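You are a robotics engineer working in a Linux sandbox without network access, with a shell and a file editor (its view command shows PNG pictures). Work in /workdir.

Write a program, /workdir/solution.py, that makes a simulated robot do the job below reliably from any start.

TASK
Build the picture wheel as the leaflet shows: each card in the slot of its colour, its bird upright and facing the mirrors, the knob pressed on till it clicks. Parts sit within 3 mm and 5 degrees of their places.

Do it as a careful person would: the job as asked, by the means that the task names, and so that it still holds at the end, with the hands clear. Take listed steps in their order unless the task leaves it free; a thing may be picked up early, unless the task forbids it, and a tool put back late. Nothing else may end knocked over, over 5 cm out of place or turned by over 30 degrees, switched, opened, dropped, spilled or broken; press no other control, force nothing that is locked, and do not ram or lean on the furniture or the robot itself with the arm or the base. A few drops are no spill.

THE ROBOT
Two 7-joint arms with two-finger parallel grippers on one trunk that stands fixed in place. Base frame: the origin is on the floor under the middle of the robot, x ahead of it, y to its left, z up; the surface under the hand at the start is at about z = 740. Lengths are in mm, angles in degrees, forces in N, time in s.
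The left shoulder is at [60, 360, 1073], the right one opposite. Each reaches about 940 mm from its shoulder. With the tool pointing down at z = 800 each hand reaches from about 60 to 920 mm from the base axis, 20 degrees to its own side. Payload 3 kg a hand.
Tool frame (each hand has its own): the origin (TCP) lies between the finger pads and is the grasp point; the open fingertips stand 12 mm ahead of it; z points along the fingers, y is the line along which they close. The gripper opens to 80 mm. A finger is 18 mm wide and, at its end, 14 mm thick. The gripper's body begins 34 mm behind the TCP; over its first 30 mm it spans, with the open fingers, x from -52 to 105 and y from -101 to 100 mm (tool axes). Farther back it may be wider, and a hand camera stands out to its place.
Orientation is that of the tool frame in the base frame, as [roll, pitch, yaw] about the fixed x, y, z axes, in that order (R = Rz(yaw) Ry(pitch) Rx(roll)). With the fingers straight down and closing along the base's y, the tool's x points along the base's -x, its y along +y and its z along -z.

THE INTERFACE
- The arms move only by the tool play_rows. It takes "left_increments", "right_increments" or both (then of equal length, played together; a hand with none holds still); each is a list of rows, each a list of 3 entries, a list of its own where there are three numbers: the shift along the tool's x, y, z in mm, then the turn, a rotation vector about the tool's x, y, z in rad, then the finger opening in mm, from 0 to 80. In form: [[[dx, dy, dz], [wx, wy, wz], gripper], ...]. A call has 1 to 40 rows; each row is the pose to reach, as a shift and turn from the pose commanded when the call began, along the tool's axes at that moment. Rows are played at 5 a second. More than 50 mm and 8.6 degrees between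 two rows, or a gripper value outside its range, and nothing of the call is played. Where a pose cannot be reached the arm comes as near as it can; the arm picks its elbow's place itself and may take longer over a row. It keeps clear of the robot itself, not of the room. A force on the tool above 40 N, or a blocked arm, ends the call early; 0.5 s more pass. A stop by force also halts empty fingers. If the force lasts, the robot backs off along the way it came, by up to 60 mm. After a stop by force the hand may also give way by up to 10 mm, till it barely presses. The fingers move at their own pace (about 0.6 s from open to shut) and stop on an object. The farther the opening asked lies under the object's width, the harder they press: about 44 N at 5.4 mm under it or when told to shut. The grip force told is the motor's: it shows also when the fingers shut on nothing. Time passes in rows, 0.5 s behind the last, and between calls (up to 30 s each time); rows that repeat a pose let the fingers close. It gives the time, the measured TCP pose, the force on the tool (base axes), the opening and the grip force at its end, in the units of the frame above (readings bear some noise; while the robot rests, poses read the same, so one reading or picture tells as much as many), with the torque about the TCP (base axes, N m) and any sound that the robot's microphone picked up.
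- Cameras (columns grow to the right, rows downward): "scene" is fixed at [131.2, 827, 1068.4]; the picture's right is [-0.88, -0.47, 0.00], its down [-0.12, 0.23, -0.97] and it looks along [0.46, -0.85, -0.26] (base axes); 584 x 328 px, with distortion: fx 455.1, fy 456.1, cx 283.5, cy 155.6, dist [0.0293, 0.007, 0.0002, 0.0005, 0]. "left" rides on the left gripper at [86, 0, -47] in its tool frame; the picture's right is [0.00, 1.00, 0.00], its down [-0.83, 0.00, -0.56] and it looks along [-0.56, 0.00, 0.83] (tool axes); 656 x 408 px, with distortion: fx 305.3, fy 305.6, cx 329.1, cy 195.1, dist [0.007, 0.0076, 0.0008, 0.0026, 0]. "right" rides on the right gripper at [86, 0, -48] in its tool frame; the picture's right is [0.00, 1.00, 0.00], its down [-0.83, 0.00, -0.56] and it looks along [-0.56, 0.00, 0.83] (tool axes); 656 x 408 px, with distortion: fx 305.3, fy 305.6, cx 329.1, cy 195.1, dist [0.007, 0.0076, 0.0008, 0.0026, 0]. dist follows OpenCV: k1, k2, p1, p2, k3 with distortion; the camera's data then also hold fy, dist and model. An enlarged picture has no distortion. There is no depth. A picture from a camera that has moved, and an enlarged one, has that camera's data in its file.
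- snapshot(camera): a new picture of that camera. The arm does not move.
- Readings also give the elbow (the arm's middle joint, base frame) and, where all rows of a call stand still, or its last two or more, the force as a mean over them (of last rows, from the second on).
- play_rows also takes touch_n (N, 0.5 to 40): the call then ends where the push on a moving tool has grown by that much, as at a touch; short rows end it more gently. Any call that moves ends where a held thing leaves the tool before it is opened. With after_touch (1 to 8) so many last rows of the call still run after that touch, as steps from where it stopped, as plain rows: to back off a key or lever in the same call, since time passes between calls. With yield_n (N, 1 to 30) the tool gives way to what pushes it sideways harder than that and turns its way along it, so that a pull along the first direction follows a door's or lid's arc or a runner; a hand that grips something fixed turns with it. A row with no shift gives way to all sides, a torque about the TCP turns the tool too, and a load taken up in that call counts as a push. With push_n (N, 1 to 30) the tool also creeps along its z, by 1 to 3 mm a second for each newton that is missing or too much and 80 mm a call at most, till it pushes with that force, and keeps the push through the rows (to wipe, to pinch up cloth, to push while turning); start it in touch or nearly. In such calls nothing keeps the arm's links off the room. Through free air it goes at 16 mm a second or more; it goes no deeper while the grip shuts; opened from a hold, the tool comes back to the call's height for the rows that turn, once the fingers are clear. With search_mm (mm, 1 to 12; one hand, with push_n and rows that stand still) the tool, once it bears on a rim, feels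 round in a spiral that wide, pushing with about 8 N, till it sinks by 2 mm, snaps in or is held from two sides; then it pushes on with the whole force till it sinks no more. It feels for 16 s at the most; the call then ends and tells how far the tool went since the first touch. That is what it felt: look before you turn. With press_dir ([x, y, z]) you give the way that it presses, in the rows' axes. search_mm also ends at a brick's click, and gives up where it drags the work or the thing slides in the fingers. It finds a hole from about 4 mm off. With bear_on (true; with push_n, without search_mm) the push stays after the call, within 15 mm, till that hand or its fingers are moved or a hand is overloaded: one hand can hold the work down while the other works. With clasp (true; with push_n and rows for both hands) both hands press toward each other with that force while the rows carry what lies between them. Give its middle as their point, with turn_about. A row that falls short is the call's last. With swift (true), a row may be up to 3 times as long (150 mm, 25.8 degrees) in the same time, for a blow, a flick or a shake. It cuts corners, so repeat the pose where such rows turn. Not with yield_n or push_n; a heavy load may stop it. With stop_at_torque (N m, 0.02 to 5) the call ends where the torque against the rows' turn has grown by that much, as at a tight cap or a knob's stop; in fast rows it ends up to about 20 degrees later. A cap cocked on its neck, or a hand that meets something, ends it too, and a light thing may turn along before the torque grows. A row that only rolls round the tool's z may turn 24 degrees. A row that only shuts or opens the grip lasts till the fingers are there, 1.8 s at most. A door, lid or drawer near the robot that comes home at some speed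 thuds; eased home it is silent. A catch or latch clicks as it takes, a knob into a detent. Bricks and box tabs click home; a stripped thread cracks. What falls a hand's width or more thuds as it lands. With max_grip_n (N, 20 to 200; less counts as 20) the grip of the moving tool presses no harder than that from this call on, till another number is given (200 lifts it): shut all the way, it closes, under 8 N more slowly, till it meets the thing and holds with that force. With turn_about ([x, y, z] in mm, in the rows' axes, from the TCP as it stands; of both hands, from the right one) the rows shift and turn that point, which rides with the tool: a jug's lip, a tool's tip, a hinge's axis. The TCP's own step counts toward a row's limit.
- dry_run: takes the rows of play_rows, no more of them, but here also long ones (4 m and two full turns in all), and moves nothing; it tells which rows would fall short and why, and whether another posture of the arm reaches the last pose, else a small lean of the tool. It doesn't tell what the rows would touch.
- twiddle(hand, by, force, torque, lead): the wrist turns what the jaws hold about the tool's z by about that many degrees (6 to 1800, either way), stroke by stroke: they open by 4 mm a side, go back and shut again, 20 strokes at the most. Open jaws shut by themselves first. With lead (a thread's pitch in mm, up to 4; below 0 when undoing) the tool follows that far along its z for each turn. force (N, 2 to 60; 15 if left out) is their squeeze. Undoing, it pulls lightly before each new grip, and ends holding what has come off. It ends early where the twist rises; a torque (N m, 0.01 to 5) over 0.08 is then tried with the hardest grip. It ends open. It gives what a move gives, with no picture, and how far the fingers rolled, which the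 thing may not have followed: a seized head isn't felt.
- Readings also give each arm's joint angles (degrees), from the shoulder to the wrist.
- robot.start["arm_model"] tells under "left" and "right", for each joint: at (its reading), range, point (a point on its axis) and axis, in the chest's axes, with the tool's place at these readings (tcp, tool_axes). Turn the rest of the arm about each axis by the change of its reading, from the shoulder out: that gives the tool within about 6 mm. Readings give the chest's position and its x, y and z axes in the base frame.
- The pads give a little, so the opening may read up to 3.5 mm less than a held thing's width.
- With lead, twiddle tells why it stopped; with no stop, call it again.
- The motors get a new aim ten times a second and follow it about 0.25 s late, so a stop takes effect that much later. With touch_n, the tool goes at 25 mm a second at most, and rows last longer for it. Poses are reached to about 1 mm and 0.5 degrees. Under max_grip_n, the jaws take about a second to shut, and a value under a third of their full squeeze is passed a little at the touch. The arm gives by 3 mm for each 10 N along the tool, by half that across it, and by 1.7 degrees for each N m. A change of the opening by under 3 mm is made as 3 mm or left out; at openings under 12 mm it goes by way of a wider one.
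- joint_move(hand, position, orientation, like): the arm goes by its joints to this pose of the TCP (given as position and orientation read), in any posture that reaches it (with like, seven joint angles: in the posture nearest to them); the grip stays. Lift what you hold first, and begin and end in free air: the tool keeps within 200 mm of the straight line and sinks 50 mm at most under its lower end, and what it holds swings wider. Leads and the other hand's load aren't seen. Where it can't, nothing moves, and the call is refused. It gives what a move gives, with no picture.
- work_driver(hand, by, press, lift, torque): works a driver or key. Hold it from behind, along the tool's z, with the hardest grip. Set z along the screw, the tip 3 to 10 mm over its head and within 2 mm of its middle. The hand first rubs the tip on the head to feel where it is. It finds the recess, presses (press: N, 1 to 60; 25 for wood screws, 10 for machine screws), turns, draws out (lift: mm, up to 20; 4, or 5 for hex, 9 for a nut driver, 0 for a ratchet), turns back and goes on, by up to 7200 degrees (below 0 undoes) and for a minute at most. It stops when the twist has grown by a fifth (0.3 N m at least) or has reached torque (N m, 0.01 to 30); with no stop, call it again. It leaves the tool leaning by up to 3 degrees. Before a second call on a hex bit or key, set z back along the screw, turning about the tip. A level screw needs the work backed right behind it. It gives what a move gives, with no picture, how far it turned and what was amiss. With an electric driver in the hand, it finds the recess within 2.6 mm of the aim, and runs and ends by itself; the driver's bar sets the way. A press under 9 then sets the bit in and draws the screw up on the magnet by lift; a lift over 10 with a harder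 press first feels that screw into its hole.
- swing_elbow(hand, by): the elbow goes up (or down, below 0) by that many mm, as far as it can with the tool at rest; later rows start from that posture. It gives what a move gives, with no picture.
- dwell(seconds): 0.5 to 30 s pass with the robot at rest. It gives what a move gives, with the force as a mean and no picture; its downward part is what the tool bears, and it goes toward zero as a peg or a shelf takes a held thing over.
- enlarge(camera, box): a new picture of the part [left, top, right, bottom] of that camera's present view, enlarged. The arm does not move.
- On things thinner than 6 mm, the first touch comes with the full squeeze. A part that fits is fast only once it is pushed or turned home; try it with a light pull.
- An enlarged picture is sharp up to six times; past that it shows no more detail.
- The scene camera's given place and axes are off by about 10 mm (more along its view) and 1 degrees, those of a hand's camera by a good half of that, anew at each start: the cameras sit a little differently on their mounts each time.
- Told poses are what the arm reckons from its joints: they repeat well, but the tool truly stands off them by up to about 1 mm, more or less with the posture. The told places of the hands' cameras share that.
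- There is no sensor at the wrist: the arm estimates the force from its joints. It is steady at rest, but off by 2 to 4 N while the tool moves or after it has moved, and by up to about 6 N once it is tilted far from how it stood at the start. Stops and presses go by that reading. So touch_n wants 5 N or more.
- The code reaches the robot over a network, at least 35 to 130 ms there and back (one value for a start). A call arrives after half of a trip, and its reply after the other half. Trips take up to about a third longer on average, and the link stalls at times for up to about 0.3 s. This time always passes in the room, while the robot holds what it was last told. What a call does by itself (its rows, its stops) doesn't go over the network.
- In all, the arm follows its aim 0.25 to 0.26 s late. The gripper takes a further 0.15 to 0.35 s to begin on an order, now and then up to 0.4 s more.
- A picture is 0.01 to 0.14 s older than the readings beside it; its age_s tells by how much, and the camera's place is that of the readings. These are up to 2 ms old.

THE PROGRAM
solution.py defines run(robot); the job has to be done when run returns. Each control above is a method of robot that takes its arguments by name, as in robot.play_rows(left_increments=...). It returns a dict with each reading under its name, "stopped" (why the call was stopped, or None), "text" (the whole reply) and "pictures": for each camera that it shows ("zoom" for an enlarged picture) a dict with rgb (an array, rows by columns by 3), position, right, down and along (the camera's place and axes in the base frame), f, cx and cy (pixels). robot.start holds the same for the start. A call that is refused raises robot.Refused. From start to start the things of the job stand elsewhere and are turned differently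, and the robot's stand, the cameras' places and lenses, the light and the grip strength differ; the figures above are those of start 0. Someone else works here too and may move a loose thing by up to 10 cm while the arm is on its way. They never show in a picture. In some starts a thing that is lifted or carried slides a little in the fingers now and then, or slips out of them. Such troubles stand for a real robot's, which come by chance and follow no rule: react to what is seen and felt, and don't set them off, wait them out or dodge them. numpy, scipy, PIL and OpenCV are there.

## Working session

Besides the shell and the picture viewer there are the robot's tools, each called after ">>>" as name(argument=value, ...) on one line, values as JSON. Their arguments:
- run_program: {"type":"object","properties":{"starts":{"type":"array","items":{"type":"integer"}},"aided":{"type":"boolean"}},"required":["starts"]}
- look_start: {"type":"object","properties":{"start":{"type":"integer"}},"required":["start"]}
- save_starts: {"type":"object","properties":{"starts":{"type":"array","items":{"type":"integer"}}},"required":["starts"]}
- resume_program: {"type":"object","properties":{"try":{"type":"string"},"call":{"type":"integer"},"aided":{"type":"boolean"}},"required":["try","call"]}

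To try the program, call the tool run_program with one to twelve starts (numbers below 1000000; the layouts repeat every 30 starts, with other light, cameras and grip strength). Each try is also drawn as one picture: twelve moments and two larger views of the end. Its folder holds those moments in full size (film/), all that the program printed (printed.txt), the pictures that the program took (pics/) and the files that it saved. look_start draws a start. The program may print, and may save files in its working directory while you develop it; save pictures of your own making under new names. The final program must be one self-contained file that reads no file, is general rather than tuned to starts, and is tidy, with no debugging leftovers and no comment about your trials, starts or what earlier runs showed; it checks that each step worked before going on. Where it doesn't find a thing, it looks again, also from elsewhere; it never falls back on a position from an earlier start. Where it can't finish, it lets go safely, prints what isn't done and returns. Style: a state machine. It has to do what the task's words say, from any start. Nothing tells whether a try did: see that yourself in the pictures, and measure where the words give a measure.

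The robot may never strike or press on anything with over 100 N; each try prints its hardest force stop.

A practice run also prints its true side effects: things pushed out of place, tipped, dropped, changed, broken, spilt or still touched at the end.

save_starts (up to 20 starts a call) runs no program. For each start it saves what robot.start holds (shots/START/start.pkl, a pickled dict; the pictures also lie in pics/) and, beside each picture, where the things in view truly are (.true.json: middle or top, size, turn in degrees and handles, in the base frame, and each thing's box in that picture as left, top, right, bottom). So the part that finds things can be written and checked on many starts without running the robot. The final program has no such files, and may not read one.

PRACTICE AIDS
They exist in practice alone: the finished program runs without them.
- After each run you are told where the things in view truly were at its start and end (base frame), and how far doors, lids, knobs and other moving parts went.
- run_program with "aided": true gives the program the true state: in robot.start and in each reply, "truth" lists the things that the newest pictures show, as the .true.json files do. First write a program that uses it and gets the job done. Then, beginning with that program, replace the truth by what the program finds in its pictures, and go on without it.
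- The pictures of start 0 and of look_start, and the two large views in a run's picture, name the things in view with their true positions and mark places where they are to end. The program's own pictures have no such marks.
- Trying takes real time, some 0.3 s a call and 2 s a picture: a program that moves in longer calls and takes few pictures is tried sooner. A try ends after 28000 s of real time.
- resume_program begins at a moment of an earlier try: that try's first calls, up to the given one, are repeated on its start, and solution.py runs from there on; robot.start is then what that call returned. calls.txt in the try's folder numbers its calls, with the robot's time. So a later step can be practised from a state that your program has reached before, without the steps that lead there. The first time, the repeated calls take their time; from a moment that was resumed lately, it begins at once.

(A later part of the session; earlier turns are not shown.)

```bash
        among = self.scene.bodies(but="foot") if wheel is not None else self.scene.bodies()
        fit(views, bodies, 6, among, loose=(0.15, 0.7)[:len(views)])
        if part.quality < GOOD:
            raise Trouble(f"the {name} does not lie in the fingers as it should")
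        moved = gap(part.pose, hand.load)
        hand.hold = inverse(hand.tool) @ part.pose
        if wheel is not None:
            if wheel.quality < GOOD:
                raise Trouble("the wheel is not where it was")
            moved = max(moved, gap(wheel.pose, self.scene.at["foot"]))
            self.scene.at["foot"] = wheel.pose
        return moved

    def both_views(self, radius, point=None):
        middle = middle_of(self.name, self.hand.load)
        side = self.watch(middle if point is None else point, radius)
        return [self.hand.look(middle, EXTENT[self.name] + 8), side]

    def inspect_card(self):
        seat = self.scene.seat(self.name)
        self.travel(self.hand, self.raised(self.hand, pose(seat[:3, 3], tool_axes(45))))
        self.refit_load(self.both_views(EXTENT[self.name] + 6))
        return self.aim

    def tilt_to_mount(self):
        """How far the tool has to lean to bring the knob's hole straight down."""
        return angle(self.hand.hold[:3, 2], -Z)

    def inspect_knob(self):
        hand = self.hand
        if self.hole_seen and self.tilt_to_mount() > 45:
            return self.set_down
        self.hole_seen = False
        show = carry(self.scene.at["foot"], Z * 215) - Y * 40
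        for pitch in (65, 0):
            self.travel(hand, pose(show, tool_axes(90, pitch)))
            views = self.both_views(EXTENT["knob"] + 4)
            self.refit_load(views)
            if any(self.note_hole(view, hand.load[:3, 3]) for view in views[::-1]):
                hand.hold = inverse(hand.tool) @ self.scene.at.pop("knob")
                return self.aim if self.tilt_to_mount() < 25 else self.set_down
        self.tries["knob"] += 1
        return self.set_down

    def free_spot(self, radius):
        """A place on the bare table with nothing round it."""
        hand, scene = self.hand, self.scene
        point = scene.at["foot"][:3, 3] + Y * hand.side * 230
        view = self.overlook(hand, point)
        bare, _, places = from_above(view, stain("table", view.rgb), scene.table, 3.0)
        space = 3.0 * cv2.distanceTransform((cv2.blur(bare, (3, 3)) > 0.7).astype(np.uint8), cv2.DIST_L2, 5)
        score = np.minimum(space, radius) - 0.03 * np.linalg.norm(places - point, axis=-1)
        score -= np.maximum(0, 200 - hand.side * (places[..., 1] - scene.at["foot"][1, 3])) + np.maximum(0, np.abs(places[..., 0] - 540) - 170)
        return places[np.unravel_index(np.argmax(score), score.shape)]

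    def set_down(self):
        """Puts the part on the bare table, the knob with its hole as far down as the hand can turn it."""
        name, hand, scene = self.name, self.hand, self.scene
        spot = self.free_spot(EXTENT[name] + 50)
        if name == "knob":
            axes = [tool_axes(90, pitch) for pitch in KNOB_PITCHES]
            axes = min(axes, key=lambda each: angle(each @ hand.hold[:3, 2], Z)) if self.hole_seen else axes[1]
        else:
            axes = align(hand.load[:3, 2], Z) @ hand.tool[:3, :3]
        tool = pose(spot - axes @ hand.hold[:3, 3], axes)
        tool = shifted(tool, Z * (scene.table - lowest(hand.shapes(), tool)))
        self.travel(hand, shifted(tool, Z * 15))
        hand.lower(shifted(tool, -Z * 1.0), touch=6, step=2.5)
        scene.at[name] = hand.load
        self.let_go()
        return self.locate

    def let_go(self):
        hand = self.hand
        hand.release(hand.width + 13)
        hand.move(hand.tool @ pose(-Z * APPROACH), step=12)

    # ------------------------------------------------------------ states: putting a part on

    def mounting_pose(self):
        """The tool's pose that has the part at its seat."""
        name, hand, seat = self.name, self.hand, self.scene.seat(self.name)
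        if name in COLOURS:
            return seat @ inverse(hand.hold)
        if name == "platter":
            yaws = [(90 + 45 * k, 15 * abs(k)) for k in range(-4, 4)]
        else:
            yaws = [(bearing_of(seat[:3, 0]) + yaw, 0) for yaw in range(0, 360, 45 if name == "drum" else 5)]
        tools = [(pose(seat[:3, 3], turn(Z, yaw)) @ inverse(hand.hold), cost) for yaw, cost in yaws]
        return min(tools, key=lambda each: each[1] + 0.05 * abs(wrap(yaw_of(each[0]))) + 9 * max(0, abs(hand.roll(each[0])) - WRIST))[0]

    def hover_height(self):
        if self.name in COLOURS:
            return SLOT_DEPTH + 7
        return TIP_HEIGHT + 8 + UNDERSIDE.get(self.name, 0) - SEAT[self.name]

    def aim(self):
        name, hand, scene = self.name, self.hand, self.scene
        for _ in range(3):
            self.travel(hand, shifted(self.mounting_pose(), Z * self.hover_height()))
            if name in COLOURS:
                views = [hand.look(carry(scene.seat(name), Z * 25), 60)]
            else:
                views = self.both_views(100 if name == "platter" else 70, carry(scene.at["foot"], Z * (95 if name == "platter" else 125)))
            if self.refit_load(views, scene.wheel(2), stiff=name in COLOURS) < 2.5:
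                return self.insert
        raise Trouble(f"the {name} does not keep still over its place")

    def insert(self):
        name, hand, scene = self.name, self.hand, self.scene
        seated = shifted(self.mounting_pose(), toward(140 * self.misses) * min(self.misses, 2) * 0.8)
        hover = shifted(seated, Z * (self.hover_height() - 4))
        hand.settle(hover)
        floor = carry(scene.at["foot"], Z * (TIP_HEIGHT - 29))[2]
        goal = seated if name in COLOURS else shifted(seated, Z * max(0.0, floor - seated[2, 3]))
        left = hand.lower(goal, step=3)
        if left > {"knob": 8.0, "drum": 15.0}.get(name, 3.5):
            self.misses += 1
            hand.move(shifted(hover, Z * 4), step=12)
            raise Trouble(f"the {name} did not go in")
        if name == "knob":
            hand.heard = ""
            hand.move(shifted(goal, -Z * 14), step=1.5, touch_n=30)
            hand.move(shifted(hand.tool, Z * 1), step=3)
        self.let_go()
        return self.check

    def seen_at_seat(self, name, views):
        """The part as the views show it on or just over its seat."""
        scene = self.scene
        built = scene.built
        scene.set_built([each for each in built if each != name])
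        wheel = fit(views, [scene.wheel(2)], 4, scene.bodies(but="foot") + [Body(MODELS[name], scene.seat(name))], loose=0.5)
        if wheel.quality > GOOD:
            scene.at["foot"] = wheel.pose
        slack = (3, 3, 5) + ((0, 0, 0) if name == "knob" else (4, 4, 6))
        yaws = (0, 15, -15) if name in ("drum", "platter") else (0,)
        seat = scene.seat(name) if name != "platter" else pose(scene.seat(name)[:3, 3], turn(Z, 90))
        bodies = [Body(MODELS[name], seat @ pose(Z * up, turn(Z, yaw)), slack) for up in (0, 9, 20) for yaw in yaws]
        part = scene.recognise(views, name, bodies, 5)
        scene.set_built(built)
        return part

    def is_seated(self, name, part):
        seat = self.scene.seat(name)
        upright = name == "knob" or angle(part.pose[:3, 2], Z) < 4.5
        return upright and gap(part.pose, seat) < (1.5 if name == "knob" else 2.5) and (name not in COLOURS or twist(part.pose, seat) < 5)

    def check(self):
        name, hand, scene = self.name, self.hand, self.scene
        point = middle_of(name, scene.seat(name))
        yaw = bearing_of(-scene.seat(name)[:3, 0]) % 360 if name in COLOURS else 0
        at = self.vantages(hand, point, (wrap(yaw + 45), yaw, 0, 60), 240, -8)[0]
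        radius = EXTENT[name] + (25 if name != "platter" else 8)
        part = self.seen_at_seat(name, [self.look_from(hand, at, point, radius), self.watch(point, radius)])
        if part.quality < GOOD:
            raise Trouble(f"the {name} is not on the wheel")
        scene.at[name] = part.pose
        if not self.is_seated(name, part):
            raise Trouble(f"the {name} does not sit right")
        if name == "platter":
            scene.at["foot"] = pose(scene.at["foot"][:3, 3], turn(Z, bearing_of(part.pose[:3, 0])))
        scene.set_built(scene.built + [name])
        return self.next_step

    # ------------------------------------------------------------ states: the wheel as a whole

    def view_wheel(self):
        point = carry(self.scene.at["foot"], Z * 75)
        name, self.name = self.name, "foot"
        poses = self.vantages(self.right, point, (180, 90, 0, 45, 135), 290, -12)[:3]
        self.name = name
        return [self.look_from(self.right, at, point, 100) for at in poses]

    def twist_drum(self, by, back):
        """Takes the drum by its collar, turns it, and turns it back by a little."""
        hand = self.right
        collar = pose(carry(self.scene.at["foot"], Z * (SEAT["drum"] + 66)), tool_axes(80 - by / 2))
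        hand.opening = 40.0
        self.travel(hand, shifted(collar, Z * 25))
        hand.settle(shifted(collar, Z * 20), within=0.7)
        if hand.lower(collar) > 2.5:
            raise Trouble("the fingers met something on their way to the drum's collar")
        hand.grip(0, 20)
        start = hand.tool
        hand.move(*[pose(start[:3, 3], turn(Z, each) @ start[:3, :3]) for each in (by / 2, by, by - back)], rest=1)
        self.let_go()

    def turn_wheel(self):
        """Brings the next slot round to where the hand can serve it and the three after it."""
        scene = self.scene
        self.find_wheel()
        by = wrap(90 - bearing_of(-scene.seat(self.name)[:3, 0]) - 10) + 10
        self.twist_drum(by + 8 * np.sign(by), 4 * np.sign(by))
        scene.at["foot"] = scene.at["foot"] @ pose(axes=turn(Z, by))
        name, self.name = self.name, "foot"
        self.find(self.right, "foot")
        self.name = name
        return self.next_step

    def review(self):
        """Looks over all that is built; what is amiss is done again."""
        scene = self.scene
        views = self.view_wheel()
        for name in [each for each in scene.built if each not in ("bearing", "platter")]:
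            part = self.seen_at_seat(name, views)
            if part.quality < GOOD or not self.is_seated(name, part):
                print(f"the {name} is no longer in its place")
                scene.set_built([each for each in scene.built if each != name])
                scene.at[name] = part.pose
                self.reviewed.clear()
                self.tries[name] += 1
            elif name == "drum" and "knob" not in scene.built:
                skew = wrap(bearing_of(part.pose[:3, 0]) - bearing_of(scene.at["foot"][:3, 0]), 45)
                if abs(skew) > 2.2 and self.tries["drum"] < 4:
                    self.tries["drum"] += 1
                    self.twist_drum(-skew, 0)
                    return self.review
        return self.next_step

    # ------------------------------------------------------------ states: when it goes wrong, and the end

    def recover(self):
        hand = self.hand
        if not self.calibrated:
            return self.survey
        if hand.part:
            self.travel(hand, self.raised(hand, hand.tool))
            return self.inspect_knob if hand.part == "knob" else self.inspect_card if hand.part in COLOURS else self.aim
        if hand.opening == 0:
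            self.let_go()
        return self.next_step

    def give_up(self):
        if self.hand.part:
            self.set_down()
        return self.finish

    def finish(self):
        for hand in (self.right, self.left):
            self.park(hand)
        return self.report

    def report(self):
        undone = [name for name in ORDER if name not in self.scene.built]
        print("Not done: " + ", ".join(undone) if undone else "The picture wheel is built.")


def run(robot):
    Job(robot).run()
E
cat > dev/hooks.py <<'E'


# ================= dev hooks (not part of the final program)
import pickle as _pk, time as _time, traceback as _tb
np.set_printoptions(precision=1, suppress=True, linewidth=200)
_TN = {'foot': 'walnut wheel foot', 'bearing': 'brass bearing', 'platter': 'slotted platter', 'drum': 'mirror drum', 'knob': 'ball knob'}
_LOG, _TRUTH, _OUT = [], {}, []
def _say(*a):
    _OUT.append(' '.join(str(x) for x in a))
    if globals().get('_LIVE'): print(_OUT[-1])
class _Rec:
    def __init__(s, r): s.r, s.start, s.Refused, s.clock = r, r.start, r.Refused, 0; _LOG.append(('start', {}, r.start))
    def __getattr__(s, m):
        def call(**kw):
            try: rep = getattr(s.r, m)(**kw)
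            except s.Refused as e:
                _LOG.append((m, kw, str(e))); _say('  REFUSED', e); raise
            lite = dict(rep)
            if 'pictures' in rep: lite['pictures'] = {k: {a: b for a, b in p.items() if a != 'rgb'} for k, p in rep['pictures'].items()}
            _LOG.append((m, kw, lite)); s.clock = rep.get('clock', s.clock)
            for t in rep.get('truth') or []: _TRUTH[t['name']] = (t, len(_LOG) - 1)
            if m != 'enlarge':
                extra = [l for l in rep['text'].split('\n') if not l.startswith(('left_', 'right_', 'chest', 'clock')) and 'joints allow' not in l and l.strip()]
                if extra:
                    h = 'left' if 'left_increments' in kw else 'right'
                    _say('  #%d' % (len(_LOG) - 1), h, rep.get(h + '_position'), 'F', rep.get(h + '_wrist_force'), 'w', rep.get(h + '_grip_width'), ' | '.join(extra)[:200])
            return rep
        return call
def _vs(name, at):
    t, n = _TRUTH.get(_TN.get(name, name + ' bird card'), (None, 0))
    if t is None or n < len(_LOG) - 3: return ''
    mid = {'foot': 59.5, 'bearing': 0, 'platter': 14, 'drum': 31, 'knob': 0}.get(name, 26)
    per = {'platter': 360, 'drum': 45}.get(name, 360); off = {'platter': 90, 'drum': 0}.get(name, -90)
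    yaw = '' if name in ('foot', 'bearing', 'knob') else 'dyaw %.1f' % wrap(bearing_of(at[:3, 0]) - t['yaw'] - off, per)
    return 'ERR %s tilt %.0f/%s %s' % (carry(at, Z * mid) - t['centre'], angle(at[:3, 2], Z), t['tilt'], yaw)
def _wrap(cls, m, after):
    f = getattr(cls, m)
    def g(s, *a, **k):
        r = f(s, *a, **k); after(s, r, *a, **k); return r
    setattr(cls, m, g)
_wrap(Job, 'measure', lambda s, r, hand, name, rough: _say('  measure', name, r, s.scene.at[name][:3, 3] if r else rough[:3, 3], _vs(name, s.scene.at[name]) if r else '', 'q %.2f' % _LASTFIT[0][0].quality))
_wrap(Job, 'refit_load', lambda s, r, *a, **k: _say('  load moved %.1f' % r, 'hold', s.hand.hold[:3, 3], _vs(s.name, s.hand.load), '| foot', _vs('foot', s.scene.at['foot']), 'q', [round(b.quality, 2) for b in _LASTFIT[0]]))
_wrap(Job, 'seen_at_seat', lambda s, r, name, views: _say('  at seat', name, 'q %.2f' % r.quality, 'off', (inverse(s.scene.seat(name)) @ r.pose)[:3, 3], 'tilt %.1f' % angle(r.pose[:3, 2], Z), 'yaw %.1f' % wrap(bearing_of(r.pose[:3, 0]) - bearing_of(s.scene.seat(name)[:3, 0]), 45), _vs(name, r.pose)))
_wrap(Job, 'calibrate', lambda s, r, hand: _say('  calibrated', hand.name, hand.eye[:3, 3], s.scene.at['foot'][:3, 3], _vs('foot', s.scene.at['foot']), 'q %.2f' % _LASTFIT[0][0].quality))
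_wrap(Job, 'best_grasp', lambda s, r: _say('  grasp at', r[:3, 3], 'yaw %.0f' % yaw_of(r), 'lean %.0f' % angle(r[:3, 2], -Z)))
_wrap(Hand, 'lower', lambda s, r, *a, **k: _say('  lower left %.1f' % r, 'F', s.read('wrist_force')))
_LASTFIT = [None]; _FITS = []
_fit = fit
def fit(views, bodies, *a, **k):
    r = _fit(views, bodies, *a, **k); _LASTFIT[0] = bodies
    if globals().get('_LIVE'): _FITS.append((len(_LOG) - 1, views, [Body(b.shapes, b.pose) for b in bodies], [b.quality for b in bodies], list(k.get('among', a[1] if len(a) > 1 else ())), [v.error.copy() for v in views]))
    return r
_fh = find_hole
def find_hole(view, centre):
    w, sc = _fh(view, centre); _say('  hole', w * 10, 'alpha %.0f score %.2f' % (angle(w, -Z), sc), _TRUTH.get('ball knob', ({},))[0].get('tilt')); return w, sc
def _state(m):
    f = getattr(Job, m)
    def g(s):
        _say('[%s %s] #%d t=%.0f' % (m, s.name, len(_LOG) - 1, s.left.robot.clock))
        try: return f(s)
        except Trouble as e:
            _say('  TROUBLE', e, '#%d' % (len(_LOG) - 1), 'q', [round(b.quality, 2) for b in _LASTFIT[0] or []]); raise
    setattr(Job, m, g)
for _m in 'survey locate grasp inspect_card inspect_knob set_down aim insert check turn_wheel review recover give_up finish press stand_up'.split():
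    if hasattr(Job, _m): _state(_m)
def run(robot):
    global _JOB
    rec = _Rec(robot); t0 = _time.process_time()
    try:
        _JOB = Job(rec); _JOB.run()
    except Exception as e:
        if globals().get('_LIVE'): raise
        _say(_tb.format_exc()); print(_tb.format_exc()[-600:])
    finally:
        if not globals().get('_LIVE'):
            _pk.dump(_LOG, open('rec.pkl', 'wb')); open('trace.txt', 'w').write('\n'.join(_OUT) + '\n')
            print('calls', len(_LOG), 'clock', rec.clock, 'cpu %.0f' % (_time.process_time() - t0))
E
cat > dev/build.py <<'E'
import sys,glob
s=''.join(open(f).read() if i==0 else '\n'+open(f).read() for i,f in enumerate(sorted(glob.glob('/workdir/src/*.py'))))
import re
s=re.sub(r'\n{4,}','\n\n\n',s).rstrip()+'\n'
if 'final' not in sys.argv: s+=open('/workdir/dev/hooks.py').read()
if __name__=='__main__':
    for a in sys.argv[1:]:
        if a.endswith('.py'): s+=open(a).read()
    open('/workdir/solution.py','w').write(s); compile(s,'solution.py','exec'); print(len(s.split('\n')),'lines')
E
cat > dev/replay.py <<'E'
"""replay.py RUN [stop_call]: feeds a recorded run's replies to the present code (as long as the calls agree)."""
import sys,pickle,glob,os
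import numpy as np, cv2
sys.path.insert(0,'/workdir/dev')
class End(BaseException): pass
def load(run,own=False):
    import build
    G={'_LIVE':True,'__name__':'sol'}
    exec(compile(open(f'{run}/solution.py').read() if own else build.s,'solution.py','exec'),G); return G
def replay(run,stop=10**9,own=False,G=None):
    L=pickle.load(open(f'{run}/rec.pkl','rb')); G=G or load(run,own)
    class R:
        class Refused(Exception): pass
        start=L[0][2]; n=0
        def __getattr__(s,m):
            def call(**kw):
                s.n+=1
                if s.n>=len(L) or s.n>stop: raise End
                mm,k0,rep=L[s.n]
                if mm!=m or (m=='play_rows' and ('left_increments' in kw)!=('left_increments' in k0)): print('diverged at',s.n,m,mm); raise End
                if isinstance(rep,str): raise s.Refused(rep)
                rep=dict(rep)
                if m=='enlarge':
                    fs=sorted(glob.glob(f'{run}/pics/*_zoom.png'),key=lambda f:int(os.path.basename(f).split('_')[0]))
                    k=sum(1 for e in L[:s.n] if e[0]=='enlarge' and not isinstance(e[2],str))
                    rep['pictures']={'zoom':dict(rep['pictures']['zoom'],rgb=cv2.imread(fs[k])[...,::-1].copy())}
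                return rep
            return call
    try: G['run'](R())
    except End: pass
    return G
def draw(G,entry):
    n,views,bodies,q,among,errs=entry; out=[]
    for view,er in zip(views,errs):
        view.error=er; im=np.clip(view.rgb,0,255).astype(np.uint8).copy()
        for b in bodies:
            S=G['outline'](view,b,[o for o in bodies if o is not b]+among)
            if not S: continue
            off,w=G['match_edges'](view,S,3); tol=max(1.3,.2*view.scale(b.place))
            for p,o,ww in zip(np.vstack([s[2] for s in S]),off,w):
                cv2.circle(im,(int(p[0]*16),int(p[1]*16)),22,(0,255,0) if abs(o)<tol and ww>.15 else (255,0,255),-1,cv2.LINE_AA,4)
        cv2.putText(im,'#%d q %s'%(n,np.round(q,2)),(5,20),0,.6,(255,255,0),2); out.append(cv2.resize(im,(656,408)))
    return out
def sheet(ims,path='/workdir/tmp/a.png',cols=3,scale=1.):
    ims=ims+[np.zeros_like(ims[0])]*(-len(ims)%cols)
    W=np.vstack([np.hstack(ims[k:k+cols]) for k in range(0,len(ims),cols)])
    cv2.imwrite(path,cv2.resize(W,None,fx=scale,fy=scale,interpolation=cv2.INTER_AREA)[...,::-1])
if __name__=='__main__':
    run=sys.argv[1]; calls=[int(a) for a in sys.argv[2:] if a.isdigit()]
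    G=replay(run,max(calls) if calls else 10**9,own='own' in sys.argv)
    ims=[]
    for c in calls:
        e=[f for f in G['_FITS'] if f[0]==c]
        if e: ims+=draw(G,e[-1])
    if ims: sheet(ims,scale=.8)
E
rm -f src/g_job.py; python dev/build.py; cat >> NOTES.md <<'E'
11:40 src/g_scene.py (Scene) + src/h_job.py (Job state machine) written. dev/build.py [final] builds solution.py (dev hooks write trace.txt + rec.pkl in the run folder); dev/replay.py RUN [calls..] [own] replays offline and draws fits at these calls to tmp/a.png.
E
```

```text
1498 lines
```

>>> run_program(starts=[0,2,18], aided=true)

```text
start 0: the program ran to its end; ended at 4 s after 4 calls; force stops 0; side effects: none; picture: runs/009_start0/film.png
truly, at the start (base frame, mm): walnut wheel foot middle [531.0, 58.0, 799.0], turned 46.0 degrees; brass bearing middle [464.0, 347.0, 753.0], turned -64.0 degrees; slotted platter middle [625.0, 348.0, 762.0], turned -46.0 degrees; mirror drum middle [623.0, -138.0, 779.0], turned -11.0 degrees; red bird card middle [551.0, -157.0, 774.0], turned -84.0 degrees; orange bird card middle [487.0, -218.0, 774.0], turned -84.0 degrees; yellow bird card middle [562.0, -264.0, 774.0], turned -84.0 degrees; green bird card middle [476.0, -110.0, 774.0], turned -84.0 degrees; teal bird card middle [492.0, -271.0, 774.0], turned -84.0 degrees; blue bird card middle [556.0, -211.0, 774.0], turned -84.0 degrees; purple bird card middle [481.0, -164.0, 774.0], turned -84.0 degrees; pink bird card middle [545.0, -103.0, 774.0], turned -84.0 degrees; ball knob middle [389.0, -161.0, 751.0], turned 48.0 degrees; platter board middle [590.0, 349.0, 750.0], turned -91.0 degrees; bird card board middle [578.0, -181.0, 748.0], turned -84.0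 degrees
truly, at the end (base frame, mm): walnut wheel foot middle [531.0, 58.0, 799.0], turned 46.0 degrees; brass bearing middle [464.0, 347.0, 753.0], turned -64.0 degrees; slotted platter middle [625.0, 348.0, 762.0], turned -46.0 degrees; mirror drum middle [623.0, -138.0, 779.0], turned -11.0 degrees; red bird card middle [551.0, -157.0, 774.0], turned -84.0 degrees; orange bird card middle [487.0, -218.0, 774.0], turned -84.0 degrees; yellow bird card middle [562.0, -264.0, 774.0], turned -84.0 degrees; green bird card middle [476.0, -110.0, 774.0], turned -84.0 degrees; teal bird card middle [492.0, -271.0, 774.0], turned -84.0 degrees; blue bird card middle [556.0, -211.0, 774.0], turned -84.0 degrees; purple bird card middle [481.0, -164.0, 774.0], turned -84.0 degrees; pink bird card middle [545.0, -103.0, 774.0], turned -84.0 degrees; ball knob middle [389.0, -161.0, 751.0], turned 48.0 degrees; bird card board middle [578.0, -181.0, 748.0], turned -84.0 degrees; platter board middle [590.0, 349.0, 750.0], turned -91.0 degrees
    return _wrapreduction(a, np.maximum, 'max', axis, None, out,
                          keepdims=keepdims, initial=initial, where=where)
    return ufunc.reduce(obj, axis, dtype, out, **passkwargs)
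           ~~~~~~~~~~~~^^^^^^^^^^^^^^^^^^^^^^^^^^^^^^^^^^^^^
ValueError: zero-size array to reduction operation maximum which has no identity

calls 5 clock 4.3 cpu 0

start 2: the program ran to its end; ended at 5 s after 4 calls; force stops 0; side effects: none; picture: runs/009_start2/film.png
truly, at the start (base frame, mm): walnut wheel foot middle [454.0, 73.0, 799.0], turned 107.0 degrees; brass bearing middle [451.0, 318.0, 753.0], turned -44.0 degrees; slotted platter middle [615.0, 326.0, 762.0], turned -47.0 degrees; mirror drum middle [694.0, -70.0, 775.0], turned -140.0 degrees; red bird card middle [567.0, -186.0, 774.0], turned -91.0 degrees; orange bird card middle [496.0, -239.0, 774.0], turned -91.0 degrees; yellow bird card middle [565.0, -294.0, 774.0], turned -91.0 degrees; green bird card middle [497.0, -131.0, 774.0], turned -91.0 degrees; teal bird card middle [495.0, -293.0, 774.0], turned -91.0 degrees; blue bird card middle [566.0, -240.0, 774.0], turned -91.0 degrees; purple bird card middle [497.0, -185.0, 774.0], turned -91.0 degrees; pink bird card middle [567.0, -132.0, 774.0], turned -91.0 degrees; ball knob middle [717.0, -301.0, 759.0], turned -5.0 degrees; bird card board middle [591.0, -213.0, 748.0], turned -91.0 degrees; platter board middle [580.0, 327.0, 750.0], turned -92.0 degrees
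truly, at the end (base frame, mm): walnut wheel foot middle [454.0, 73.0, 799.0], turned 107.0 degrees; brass bearing middle [451.0, 318.0, 753.0], turned -44.0 degrees; slotted platter middle [615.0, 326.0, 762.0], turned -47.0 degrees; mirror drum middle [694.0, -70.0, 775.0], turned -140.0 degrees; red bird card middle [567.0, -186.0, 774.0], turned -91.0 degrees; orange bird card middle [496.0, -239.0, 774.0], turned -91.0 degrees; yellow bird card middle [565.0, -294.0, 774.0], turned -91.0 degrees; green bird card middle [497.0, -131.0, 774.0], turned -91.0 degrees; teal bird card middle [495.0, -293.0, 774.0], turned -91.0 degrees; blue bird card middle [566.0, -240.0, 774.0], turned -91.0 degrees; purple bird card middle [497.0, -185.0, 774.0], turned -91.0 degrees; pink bird card middle [567.0, -132.0, 774.0], turned -91.0 degrees; ball knob middle [717.0, -301.0, 759.0], turned -5.0 degrees; bird card board middle [591.0, -213.0, 748.0], turned -91.0 degrees; platter board middle [580.0, 327.0, 750.0], turned -92.0 degrees
    return _wrapreduction(a, np.maximum, 'max', axis, None, out,
                          keepdims=keepdims, initial=initial, where=where)
    return ufunc.reduce(obj, axis, dtype, out, **passkwargs)
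           ~~~~~~~~~~~~^^^^^^^^^^^^^^^^^^^^^^^^^^^^^^^^^^^^^
ValueError: zero-size array to reduction operation maximum which has no identity

calls 5 clock 4.7 cpu 0

start 18: the program ran to its end; ended at 4 s after 4 calls; force stops 0; side effects: none; picture: runs/009_start18/film.png
truly, at the start (base frame, mm): walnut wheel foot middle [653.0, 21.0, 799.0], turned -47.0 degrees; brass bearing middle [521.0, 270.0, 752.0], turned -50.0 degrees; slotted platter middle [690.0, 261.0, 762.0], turned -44.0 degrees; mirror drum middle [731.0, -207.0, 779.0], turned -152.0 degrees; red bird card middle [578.0, -240.0, 774.0], turned -88.0 degrees; orange bird card middle [510.0, -296.0, 774.0], turned -88.0 degrees; yellow bird card middle [581.0, -348.0, 774.0], turned -88.0 degrees; green bird card middle [507.0, -188.0, 774.0], turned -88.0 degrees; teal bird card middle [511.0, -350.0, 774.0], turned -88.0 degrees; blue bird card middle [580.0, -294.0, 774.0], turned -88.0 degrees; purple bird card middle [508.0, -242.0, 774.0], turned -88.0 degrees; pink bird card middle [577.0, -186.0, 774.0], turned -88.0 degrees; ball knob middle [701.0, -317.0, 759.0], turned 159.0 degrees; platter board middle [655.0, 260.0, 750.0], turned -89.0 degrees; bird card board middle [604.0, -266.0, 748.0], turned -88.0 degrees; picture wheel leaflet middle [965.0, 40.0, 873.0], turned -100.0 degrees
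truly, at the end (base frame, mm): walnut wheel foot middle [653.0, 21.0, 799.0], turned -47.0 degrees; brass bearing middle [521.0, 270.0, 752.0], turned -50.0 degrees; slotted platter middle [690.0, 261.0, 762.0], turned -44.0 degrees; mirror drum middle [731.0, -207.0, 779.0], turned -152.0 degrees; red bird card middle [578.0, -240.0, 774.0], turned -88.0 degrees; orange bird card middle [510.0, -296.0, 774.0], turned -88.0 degrees; yellow bird card middle [581.0, -348.0, 774.0], turned -88.0 degrees; green bird card middle [507.0, -188.0, 774.0], turned -88.0 degrees; teal bird card middle [511.0, -350.0, 774.0], turned -88.0 degrees; blue bird card middle [580.0, -294.0, 774.0], turned -88.0 degrees; purple bird card middle [508.0, -242.0, 774.0], turned -88.0 degrees; pink bird card middle [577.0, -186.0, 774.0], turned -88.0 degrees; ball knob middle [701.0, -317.0, 759.0], turned 159.0 degrees; bird card board middle [604.0, -266.0, 748.0], turned -88.0 degrees; platter board middle [655.0, 260.0, 750.0], turned -89.0 degrees
    return _wrapreduction(a, np.maximum, 'max', axis, None, out,
                          keepdims=keepdims, initial=initial, where=where)
    return ufunc.reduce(obj, axis, dtype, out, **passkwargs)
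           ~~~~~~~~~~~~^^^^^^^^^^^^^^^^^^^^^^^^^^^^^^^^^^^^^
ValueError: zero-size array to reduction operation maximum which has no identity

calls 5 clock 4.2 cpu 0
```

```bash
cd /workdir; sed -i 's|np.max((rays @ centres.T / lengths\[:, None\]) \*\* 2, axis=0)|np.max((rays @ centres.T / lengths[:, None]) ** 2, axis=0, initial=0)|' src/d_fit.py; python dev/build.py; cat runs/009_start0/trace.txt | head -20; python dev/replay.py runs/009_start0
```

```text
1498 lines
[survey foot] #0 t=0
Traceback (most recent call last):
  File "solution.py", line 1490, in run
    _JOB = Job(rec); _JOB.run()
                     ~~~~~~~~^^
  File "solution.py", line 901, in run
    state = state()
  File "solution.py", line 1480, in g
    try: return f(s)
                ~^^^
  File "solution.py", line 1017, in survey
    seen = sorted((body for view in self.views for body in scene.sightings(view, "foot")), key=lambda body: -body.quality)
  File "solution.py", line 1017, in <genexpr>
    seen = sorted((body for view in self.views for body in scene.sightings(view, "foot")), key=lambda body: -body.quality)
                                                           ~~~~~~~~~~~~~~~^^^^^^^^^^^^^^
  File "solution.py", line 867, in sightings
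    found = [self.recognise([view], name, self.lies(name, spot), 16) for spot in spots]
             ~~~~~~~~~~~~~~^^^^^^^^^^^^^^^^^^^^^^^^^^^^^^^^^^^^^^^^^
  File "solution.py", line 852, in recognise
    best = max((fit(views, [body], reach, among, rounds=4) for body in bodies), key=lambda body: body.quality)
[survey foot] #0 t=0
```

>>> run_program(starts=[0,2,18], aided=true)

```text
start 0: the program ran to its end; ended at 722 s after 477 calls; force stops 0; side effects: none; picture: runs/010_start0/film.png
truly, at the start (base frame, mm): walnut wheel foot middle [531.0, 58.0, 799.0], turned 46.0 degrees; brass bearing middle [464.0, 347.0, 753.0], turned -64.0 degrees; slotted platter middle [625.0, 348.0, 762.0], turned -46.0 degrees; mirror drum middle [623.0, -138.0, 779.0], turned -11.0 degrees; red bird card middle [551.0, -157.0, 774.0], turned -84.0 degrees; orange bird card middle [487.0, -218.0, 774.0], turned -84.0 degrees; yellow bird card middle [562.0, -264.0, 774.0], turned -84.0 degrees; green bird card middle [476.0, -110.0, 774.0], turned -84.0 degrees; teal bird card middle [492.0, -271.0, 774.0], turned -84.0 degrees; blue bird card middle [556.0, -211.0, 774.0], turned -84.0 degrees; purple bird card middle [481.0, -164.0, 774.0], turned -84.0 degrees; pink bird card middle [545.0, -103.0, 774.0], turned -84.0 degrees; ball knob middle [389.0, -161.0, 751.0], turned 48.0 degrees; platter board middle [590.0, 349.0, 750.0], turned -91.0 degrees; bird card board middle [578.0, -181.0, 748.0], turned -84.0 degrees
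truly, at the end (base frame, mm): walnut wheel foot middle [532.0, 58.0, 799.0], turned 46.0 degrees; brass bearing middle [532.0, 58.0, 775.0], turned 57.0 degrees; slotted platter middle [532.0, 58.0, 794.0], turned 43.0 degrees; mirror drum middle [532.0, 58.0, 817.0], turned -49.0 degrees; red bird card middle [484.0, 109.0, 812.0], turned 43.0 degrees; orange bird card middle [534.0, 128.0, 812.0], turned -2.0 degrees; yellow bird card middle [583.0, 105.0, 812.0], turned -47.0 degrees; green bird card middle [602.0, 56.0, 812.0], turned -92.0 degrees; teal bird card middle [578.0, 8.0, 812.0], turned -137.0 degrees; blue bird card middle [529.0, -12.0, 812.0], turned 177.0 degrees; purple bird card middle [480.0, 10.0, 812.0], turned 133.0 degrees; pink bird card middle [462.0, 60.0, 812.0], turned 87.0 degrees; ball knob middle [389.0, -161.0, 751.0], turned 48.0 degrees; platter board middle [590.0, 349.0, 750.0], turned -91.0 degrees
drum: the drum did not go in
drum: the drum did not go in
drum: the drum does not lie in the fingers as it should
drum: the drum does not lie in the fingers as it should
drum: the drum does not lie in the fingers as it should
orange: the orange does not sit right
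yellow: the yellow does not sit right
blue: the blue slipped out of the fingers
pink: the pink did not go in
the orange is no longer in its place
the yellow is no longer in its place
the teal is no longer in its place
the blue is no longer in its place
orange: the right hand did not get where it should
orange: the right hand did not get where it should
orange: the right hand did not get where it should
orange: the right hand did not get where it should
orange: the right hand did not get where it should
orange: the right hand did not get where it should
Not done: orange, yellow, teal, blue, knob
calls 478 clock 721.8 cpu 32

start 2: the program ran to its end; ended at 379 s after 290 calls; force stops 0; side effects: none; picture: runs/010_start2/film.png
truly, at the start (base frame, mm): walnut wheel foot middle [454.0, 73.0, 799.0], turned 107.0 degrees; brass bearing middle [451.0, 318.0, 753.0], turned -44.0 degrees; slotted platter middle [615.0, 326.0, 762.0], turned -47.0 degrees; mirror drum middle [694.0, -70.0, 775.0], turned -140.0 degrees; red bird card middle [567.0, -186.0, 774.0], turned -91.0 degrees; orange bird card middle [496.0, -239.0, 774.0], turned -91.0 degrees; yellow bird card middle [565.0, -294.0, 774.0], turned -91.0 degrees; green bird card middle [497.0, -131.0, 774.0], turned -91.0 degrees; teal bird card middle [495.0, -293.0, 774.0], turned -91.0 degrees; blue bird card middle [566.0, -240.0, 774.0], turned -91.0 degrees; purple bird card middle [497.0, -185.0, 774.0], turned -91.0 degrees; pink bird card middle [567.0, -132.0, 774.0], turned -91.0 degrees; ball knob middle [717.0, -301.0, 759.0], turned -5.0 degrees; bird card board middle [591.0, -213.0, 748.0], turned -91.0 degrees; platter board middle [580.0, 327.0, 750.0],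 turned -92.0 degrees
truly, at the end (base frame, mm): walnut wheel foot middle [454.0, 72.0, 799.0], turned 107.0 degrees; brass bearing middle [454.0, 72.0, 775.0], turned 56.0 degrees; slotted platter middle [454.0, 73.0, 794.0], turned 1.0 degrees; mirror drum middle [453.0, 73.0, 817.0], turned 136.0 degrees; red bird card middle [452.0, 143.0, 812.0], turned 1.0 degrees; orange bird card middle [501.0, 123.0, 812.0], turned -44.0 degrees; yellow bird card middle [523.0, 75.0, 812.0], turned -89.0 degrees; green bird card middle [474.0, -417.0, 766.0], turned 180.0 degrees; teal bird card middle [495.0, -293.0, 774.0], turned -91.0 degrees; blue bird card middle [566.0, -240.0, 774.0], turned -91.0 degrees; purple bird card middle [496.0, -185.0, 774.0], turned -91.0 degrees; pink bird card middle [567.0, -132.0, 774.0], turned -91.0 degrees; ball knob middle [717.0, -301.0, 759.0], turned -5.0 degrees; platter board middle [580.0, 327.0, 750.0], turned -92.0 degrees
platter: the platter did not go in
platter: the platter did not go in
platter: the platter did not go in
orange: the orange does not lie in the fingers as it should
green: the green does not lie in the fingers as it should
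green: the green does not lie in the fingers as it should
green: the green does not lie in the fingers as it should
green: the green does not lie in the fingers as it should
green: the green does not lie in the fingers as it should
green: the green does not lie in the fingers as it should
green: the green does not lie in the fingers as it should
green: the green does not lie in the fingers as it should
Not done: green, teal, blue, purple, pink, knob
calls 291 clock 378.8 cpu 17

start 18: the program ran to its end; ended at 546 s after 403 calls; force stops 0; side effects: none; picture: runs/010_start18/film.png
truly, at the start (base frame, mm): walnut wheel foot middle [653.0, 21.0, 799.0], turned -47.0 degrees; brass bearing middle [521.0, 270.0, 752.0], turned -50.0 degrees; slotted platter middle [690.0, 261.0, 762.0], turned -44.0 degrees; mirror drum middle [731.0, -207.0, 779.0], turned -152.0 degrees; red bird card middle [578.0, -240.0, 774.0], turned -88.0 degrees; orange bird card middle [510.0, -296.0, 774.0], turned -88.0 degrees; yellow bird card middle [581.0, -348.0, 774.0], turned -88.0 degrees; green bird card middle [507.0, -188.0, 774.0], turned -88.0 degrees; teal bird card middle [511.0, -350.0, 774.0], turned -88.0 degrees; blue bird card middle [580.0, -294.0, 774.0], turned -88.0 degrees; purple bird card middle [508.0, -242.0, 774.0], turned -88.0 degrees; pink bird card middle [577.0, -186.0, 774.0], turned -88.0 degrees; ball knob middle [701.0, -317.0, 759.0], turned 159.0 degrees; platter board middle [655.0, 260.0, 750.0], turned -89.0 degrees; bird card board middle [604.0, -266.0, 748.0], turned -88.0 degrees; picture wheel leaflet middle [965.0, 40.0, 873.0], turned -100.0 degrees
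truly, at the end (base frame, mm): walnut wheel foot middle [654.0, 20.0, 799.0], turned -48.0 degrees; slotted platter middle [654.0, 20.0, 794.0], turned -176.0 degrees; mirror drum middle [654.0, 20.0, 817.0], turned -39.0 degrees; red bird card middle [659.0, -50.0, 812.0], turned -176.0 degrees; orange bird card middle [608.0, -33.0, 812.0], turned 139.0 degrees; yellow bird card middle [584.0, 15.0, 812.0], turned 94.0 degrees; green bird card middle [601.0, 66.0, 812.0], turned 49.0 degrees; teal bird card middle [649.0, 90.0, 812.0], turned 4.0 degrees; blue bird card middle [651.0, -469.0, 766.0], turned -180.0 degrees; purple bird card middle [508.0, -242.0, 774.0], turned -88.0 degrees; pink bird card middle [577.0, -186.0, 774.0], turned -88.0 degrees; ball knob middle [700.0, -317.0, 759.0], turned 159.0 degrees; bird card board middle [604.0, -266.0, 748.0], turned -88.0 degrees
platter: the platter did not go in
platter: the platter did not go in
platter: the platter did not go in
platter: the platter did not go in
platter: the platter did not go in
platter: the platter did not go in
yellow: the yellow is not where it was
green: the green does not lie in the fingers as it should
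green: the green does not lie in the fingers as it should
green: the green does not lie in the fingers as it should
green: the green does not lie in the fingers as it should
blue: the blue does not lie in the fingers as it should
blue: the blue does not lie in the fingers as it should
blue: the blue does not lie in the fingers as it should
blue: the blue does not lie in the fingers as it should
blue: the blue does not lie in the fingers as it should
blue: the blue does not lie in the fingers as it should
blue: the blue does not lie in the fingers as it should
blue: the blue does not lie in the fingers as it should
Not done: blue, purple, pink, knob
calls 404 clock 546.3 cpu 23
```

```bash
cd /workdir; cut -c1-210 runs/010_start0/trace.txt | sed 's/the force on the tool changed by as much as was asked.*/TOUCH/' | head -150
```

```text
[survey foot] #0 t=0
  calibrated right [ 80.4 -12.5 -47.2] [530.6  59.1 740.3] ERR [-0.3  1.1  0.8] tilt 0/0  q 0.94
  calibrated left [ 86.4  -0.9 -51.8] [531.6  58.4 739.8] ERR [0.6 0.4 0.3] tilt 0/0  q 0.93
[locate bearing] #31 t=53
  measure bearing True [463.6 348.  753. ] ERR [-0.4  1.  -0. ] tilt 1/0  q 0.93
[grasp bearing] #36 t=65
  grasp at [463.7 348.  761.5] yaw -120 lean 1
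  lower left 0.4 F [-2.2, -0.2, 1.2]
[aim bearing] #44 t=78
  load moved 0.8 hold [-0.3  0.1  8.9] ERR [0.5 1.6 0.6] tilt 1/1  | foot ERR [0.5 1.1 1.1] tilt 0/0  q [np.float64(0.98), np.float64(0.92)]
[insert bearing] #48 t=88
  lower left -0.1 F [-0.2, 0.9, -0.9]
[check bearing] #52 t=95
  at seat bearing q 0.90 off [-0.4  0.  -0.3] tilt 0.7 yaw 0.5 ERR [-0.4  0.9  0.2] tilt 1/0 
[locate platter] #55 t=98
  measure platter True [624.3 349.  748.3] ERR [-0.6  1.   0.3] tilt 0/0 dyaw 0.4 q 0.86
[grasp platter] #59 t=104
  grasp at [624.4 349.  773.3] yaw -91 lean 0
  lower left 0.4 F [-0.8, 0.1, 1.3]
[aim platter] #65 t=113
  load moved 0.6 hold [-0.2 -0.  25.6] ERR [-0.8  0.   0.6] tilt 0/0 dyaw -0.4 | foot ERR [0.  0.2 1. ] tilt 0/0  q [np.float64(0.79), np.float64(0.96)]
[insert platter] #68 t=116
  lower left -0.1 F [-0.9, -0.4, -1.6]
[check platter] #74 t=126
  at seat platter q 0.81 off [-0.3  0.5  0.1] tilt 0.2 yaw -1.6 ERR [-0.4  1.1  0.3] tilt 0/0 dyaw -0.0
[locate drum] #78 t=133
  measure drum True [ 620.9 -137.4  752.3] ERR [-2.2  0.7  4.3] tilt 0/0 dyaw -0.3 q 0.69
[grasp drum] #84 t=144
  grasp at [ 620.8 -137.3  798.3] yaw 79 lean 0
  lower left 0.3 F [0.1, 0.2, 0.2]
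[aim drum] #91 t=154
  load moved 2.3 hold [-0.6 -0.3 48.2] ERR [-2.   1.4  0.4] tilt 1/0 dyaw -0.4 | foot ERR [-0.8  1.5  1.2] tilt 0/0  q [np.float64(0.51), np.float64(0.88)]
[insert drum] #95 t=162
  #98 right [529.5, 58.8, 873.0] F [-0.8, -0.6, -1.5] w 67.5 stopped in row 16 (right hand): TOUCH
  #99 right [529.3, 59.1, 853.7] F [-1.3, -1.9, 0.6] w 67.5 stopped in row 9 (right hand): TOUCH
  lower left 18.8 F [-1.3, -1.9, 0.6]
  TROUBLE the drum did not go in #100 q [np.float64(0.51), np.float64(0.88)]
[recover drum] #100 t=172
[aim drum] #101 t=173
  load moved 0.8 hold [-0.9 -0.1 48.2] ERR [-2.   1.6  1. ] tilt 0/1 dyaw -0.8 | foot ERR [-1.7  2.1  1.5] tilt 0/0  q [np.float64(0.53), np.float64(0.88)]
[insert drum] #104 t=174
  #109 right [529.5, 59.3, 873.0] F [-0.9, 0.1, 0.1] w 67.5 stopped in row 16 (right hand): TOUCH
  #110 right [529.6, 59.4, 872.1] F [-0.2, 1.3, -0.8] w 67.5 stopped in row 3 (right hand): TOUCH
  lower left 36.9 F [-0.2, 1.3, -0.8]
  TROUBLE the drum did not go in #111 q [np.float64(0.53), np.float64(0.88)]
[recover drum] #111 t=184
[aim drum] #112 t=184
  TROUBLE the drum does not lie in the fingers as it should #115 q [np.float64(0.48), np.float64(0.89)]
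[recover drum] #115 t=185
[aim drum] #116 t=187
  TROUBLE the drum does not lie in the fingers as it should #119 q [np.float64(0.49), np.float64(0.88)]
[recover drum] #119 t=187
[aim drum] #120 t=189
  TROUBLE the drum does not lie in the fingers as it should #123 q [np.float64(0.46), np.float64(0.88)]
[recover drum] #123 t=189
[aim drum] #124 t=191
  load moved 0.9 hold [-1.5 -0.3 48.9] ERR [-0.9  1.1  0. ] tilt 1/1 dyaw -1.0 | foot ERR [-1.1  1.8  0.9] tilt 0/0  q [np.float64(0.51), np.float64(0.89)]
[insert drum] #127 t=192
  lower left 0.8 F [-1.6, 3.9, 0.3]
[check drum] #131 t=202
  at seat drum q 0.54 off [-0.4 -0.3 -0. ] tilt 1.3 yaw 0.6 ERR [-1.   1.3  0.3] tilt 1/0 dyaw -0.3
[locate red] #134 t=204
  measure red True [ 550.5 -155.7  746.7] ERR [-0.4  1.6 -1.3] tilt 1/0 dyaw -0.7 q 0.93
[grasp red] #138 t=210
  grasp at [ 550.8 -155.1  797.7] yaw -265 lean 1
  lower left 0.6 F [-0.3, 0.5, 0.3]
[inspect_card red] #145 t=221
  load moved 2.6 hold [ 2.2  0.3 49.7] ERR [-1.   1.4  2.1] tilt 0/0 dyaw 0.5 | foot ERR [-1.4  0.9  0.8] tilt 0/0  q [np.float64(0.91)]
[aim red] #148 t=225
  load moved 1.0 hold [ 2.3  0.3 50.1] ERR [-0.7 -0.   2.8] tilt 0/1 dyaw 0.2 | foot ERR [-1.5  0.6  1.7] tilt 0/0  q [np.float64(0.54), np.float64(0.86)]
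[insert red] #150 t=230
  lower left -0.1 F [0.0, 0.1, 0.9]
[check red] #157 t=238
  at seat red q 0.89 off [ 0.  -0.6 -0.7] tilt 0.7 yaw -1.1 ERR [-1.5  1.3  0.2] tilt 1/1 dyaw -0.8
[locate orange] #160 t=240
  measure orange True [ 486.1 -216.9  747.3] ERR [ 0.3  1.5 -0.7] tilt 1/0 dyaw -0.9 q 0.92
[grasp orange] #164 t=248
  grasp at [ 486.4 -216.1  798.3] yaw -265 lean 1
  lower left 0.1 F [-0.4, 1.1, 0.7]
[inspect_card orange] #171 t=258
  load moved 1.8 hold [ 0.4  0.2 49.3] ERR [-1.5  1.2  2.1] tilt 1/1 dyaw 0.1 | foot ERR [-1.6  0.9  1.2] tilt 0/0  q [np.float64(0.85)]
[aim orange] #174 t=262
  load moved 0.5 hold [ 0.1  0.3 49.5] ERR [-1.5  1.2  1.9] tilt 1/0 dyaw 0.1 | foot ERR [-1.7  1.1  1.7] tilt 0/0  q [np.float64(0.74), np.float64(0.87)]
[insert orange] #176 t=266
  lower left -0.4 F [-0.8, 0.6, -0.8]
[check orange] #180 t=271
  at seat orange q 0.93 off [-0.5 -0.8 -2.4] tilt 0.7 yaw -0.7 ERR [-1.2  1.7 -1.5] tilt 1/0 dyaw -0.8
  TROUBLE the orange does not sit right #183 q [np.float64(0.93)]
[recover orange] #183 t=274
[locate orange] #183 t=274
  measure orange True [580.7 109.6 784. ] ERR [-0.1  1.7 -2. ] tilt 1/0 dyaw -0.1 q 0.86
[grasp orange] #187 t=280
  grasp at [581.2 109.8 835. ] yaw -225 lean 1
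  lower left -0.4 F [-0.6, 0.5, 0.3]
[inspect_card orange] #193 t=291
  load moved 2.3 hold [ 2.3  0.3 51.2] ERR [-1.5  1.   2. ] tilt 1/0 dyaw 0.7 | foot ERR [-1.6  1.   1.3] tilt 0/0  q [np.float64(0.86)]
[aim orange] #196 t=295
  load moved 0.4 hold [ 2.1  0.3 51.4] ERR [-0.6  0.2  1.6] tilt 0/0 dyaw 0.5 | foot ERR [-1.7  0.9  1.7] tilt 0/0  q [np.float64(0.76), np.float64(0.9)]
[insert orange] #198 t=298
  lower left 0.3 F [-1.0, 0.4, 0.3]
[check orange] #205 t=306
  at seat orange q 0.92 off [-0.4  0.1 -0.9] tilt 0.3 yaw -0.6 ERR [-1.6  1.5  0.1] tilt 0/0 dyaw -1.0
[locate yellow] #208 t=308
  measure yellow True [ 561.8 -263.   746.5] ERR [-0.1  1.2 -1.5] tilt 0/0 dyaw -0.7 q 0.83
[grasp yellow] #212 t=315
  grasp at [ 562.  -262.6  797.5] yaw -265 lean 0
  lower left -0.2 F [-0.5, 0.8, 0.2]
[inspect_card yellow] #219 t=326
  load moved 2.5 hold [ 1.5  0.2 49. ] ERR [-0.8  1.5  1.5] tilt 0/0 dyaw 0.5 | foot ERR [-1.7  1.1  1.4] tilt 0/0  q [np.float64(0.87)]
[aim yellow] #222 t=329
  load moved 1.2 hold [ 1.5  0.2 49. ] ERR [-0.8  1.7  2.2] tilt 1/0 dyaw 0.2 | foot ERR [-1.4  2.   2.3] tilt 0/0  q [np.float64(0.75), np.float64(0.87)]
[insert yellow] #224 t=332
  lower left 0.3 F [-0.6, 0.0, -0.1]
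[check yellow] #231 t=340
  at seat yellow q 0.66 off [-0.  -1.6 -4.1] tilt 0.1 yaw -0.8 ERR [-0.6  2.5 -3.2] tilt 0/0 dyaw 0.0
  TROUBLE the yellow does not sit right #234 q [np.float64(0.66)]
[recover yellow] #234 t=342
[locate yellow] #234 t=342
  measure yellow True [603.7  61.  784.8] ERR [ 1.2  2.7 -1.2] tilt 4/0 dyaw 0.8 q 0.62
[grasp yellow] #238 t=348
  grasp at [600.6  60.3 835.7] yaw 90 lean 4
  lower left 0.7 F [-0.9, -0.2, 0.4]
[inspect_card yellow] #245 t=358
  load moved 3.3 hold [ 2.3  0.2 48.6] ERR [-1.   1.1  1.6] tilt 1/1 dyaw 0.5 | foot ERR [-1.6  1.1  1.5] tilt 0/0  q [np.float64(0.86)]
[aim yellow] #248 t=360
  load moved 0.8 hold [ 2.1  0.2 49.3] ERR [-1.7  1.6  1.3] tilt 0/0 dyaw 0.4 | foot ERR [-1.8  2.   1.7] tilt 0/0  q [np.float64(0.76), np.float64(0.86)]
[insert yellow] #250 t=363
  lower left 0.1 F [0.1, 0.3, 0.2]
[check yellow] #254 t=368
  at seat yellow q 0.64 off [-0.1  0.3 -0.6] tilt 0.9 yaw -0.3 ERR [-1.3  1.5  0.1] tilt 1/1 dyaw -0.6
[locate green] #257 t=371
  measure green True [ 475.1 -109.1  747. ] ERR [-0.7  1.2 -1. ] tilt 1/0 dyaw -0.8 q 0.92
[grasp green] #261 t=377
  grasp at [ 475.5 -108.5  798. ] yaw -265 lean 1
  lower left -0.5 F [-1.0, 0.3, 0.7]
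[inspect_card green] #268 t=387
  load moved 3.3 hold [ 2.2  0.2 48.5] ERR [-0.9  0.6  1.2] tilt 0/0 dyaw 0.6 | foot ERR [-1.7  1.   1.4] tilt 0/0  q [np.float64(0.84)]
[aim green] #271 t=390
  load moved 1.1 hold [ 1.9  0.2 48.3] ERR [-0.7  1.3  2.3] tilt 0/0 dyaw 0.5 | foot ERR [-0.9  1.9  1.7] tilt 0/0  q [np.float64(0.75), np.float64(0.86)]
[insert green] #273 t=392
  lower left 0.1 F [-1.2, 0.5, 0.9]
[check green] #278 t=398
  at seat green q 0.84 off [-0.2 -0.1 -1.1] tilt 0.5 yaw -0.8 ERR [-1.2  0.5 -0.3] tilt 1/0 dyaw -0.4
[turn_wheel teal] #281 t=401
  lower left 0.4 F [-0.6, 0.7, 0.4]
  measure foot True [530.   58.9 740.4] ERR [-1.8  1.   0.9] tilt 0/0  q 0.85
[locate teal] #296 t=427
  measure teal True [ 491.7 -270.5  746.9] ERR [-0.1  0.8 -1.1] tilt 1/0 dyaw -0.8 q 0.92
[grasp teal] #300 t=433
  grasp at [ 492.1 -270.   797.9] yaw -265 lean 1
```

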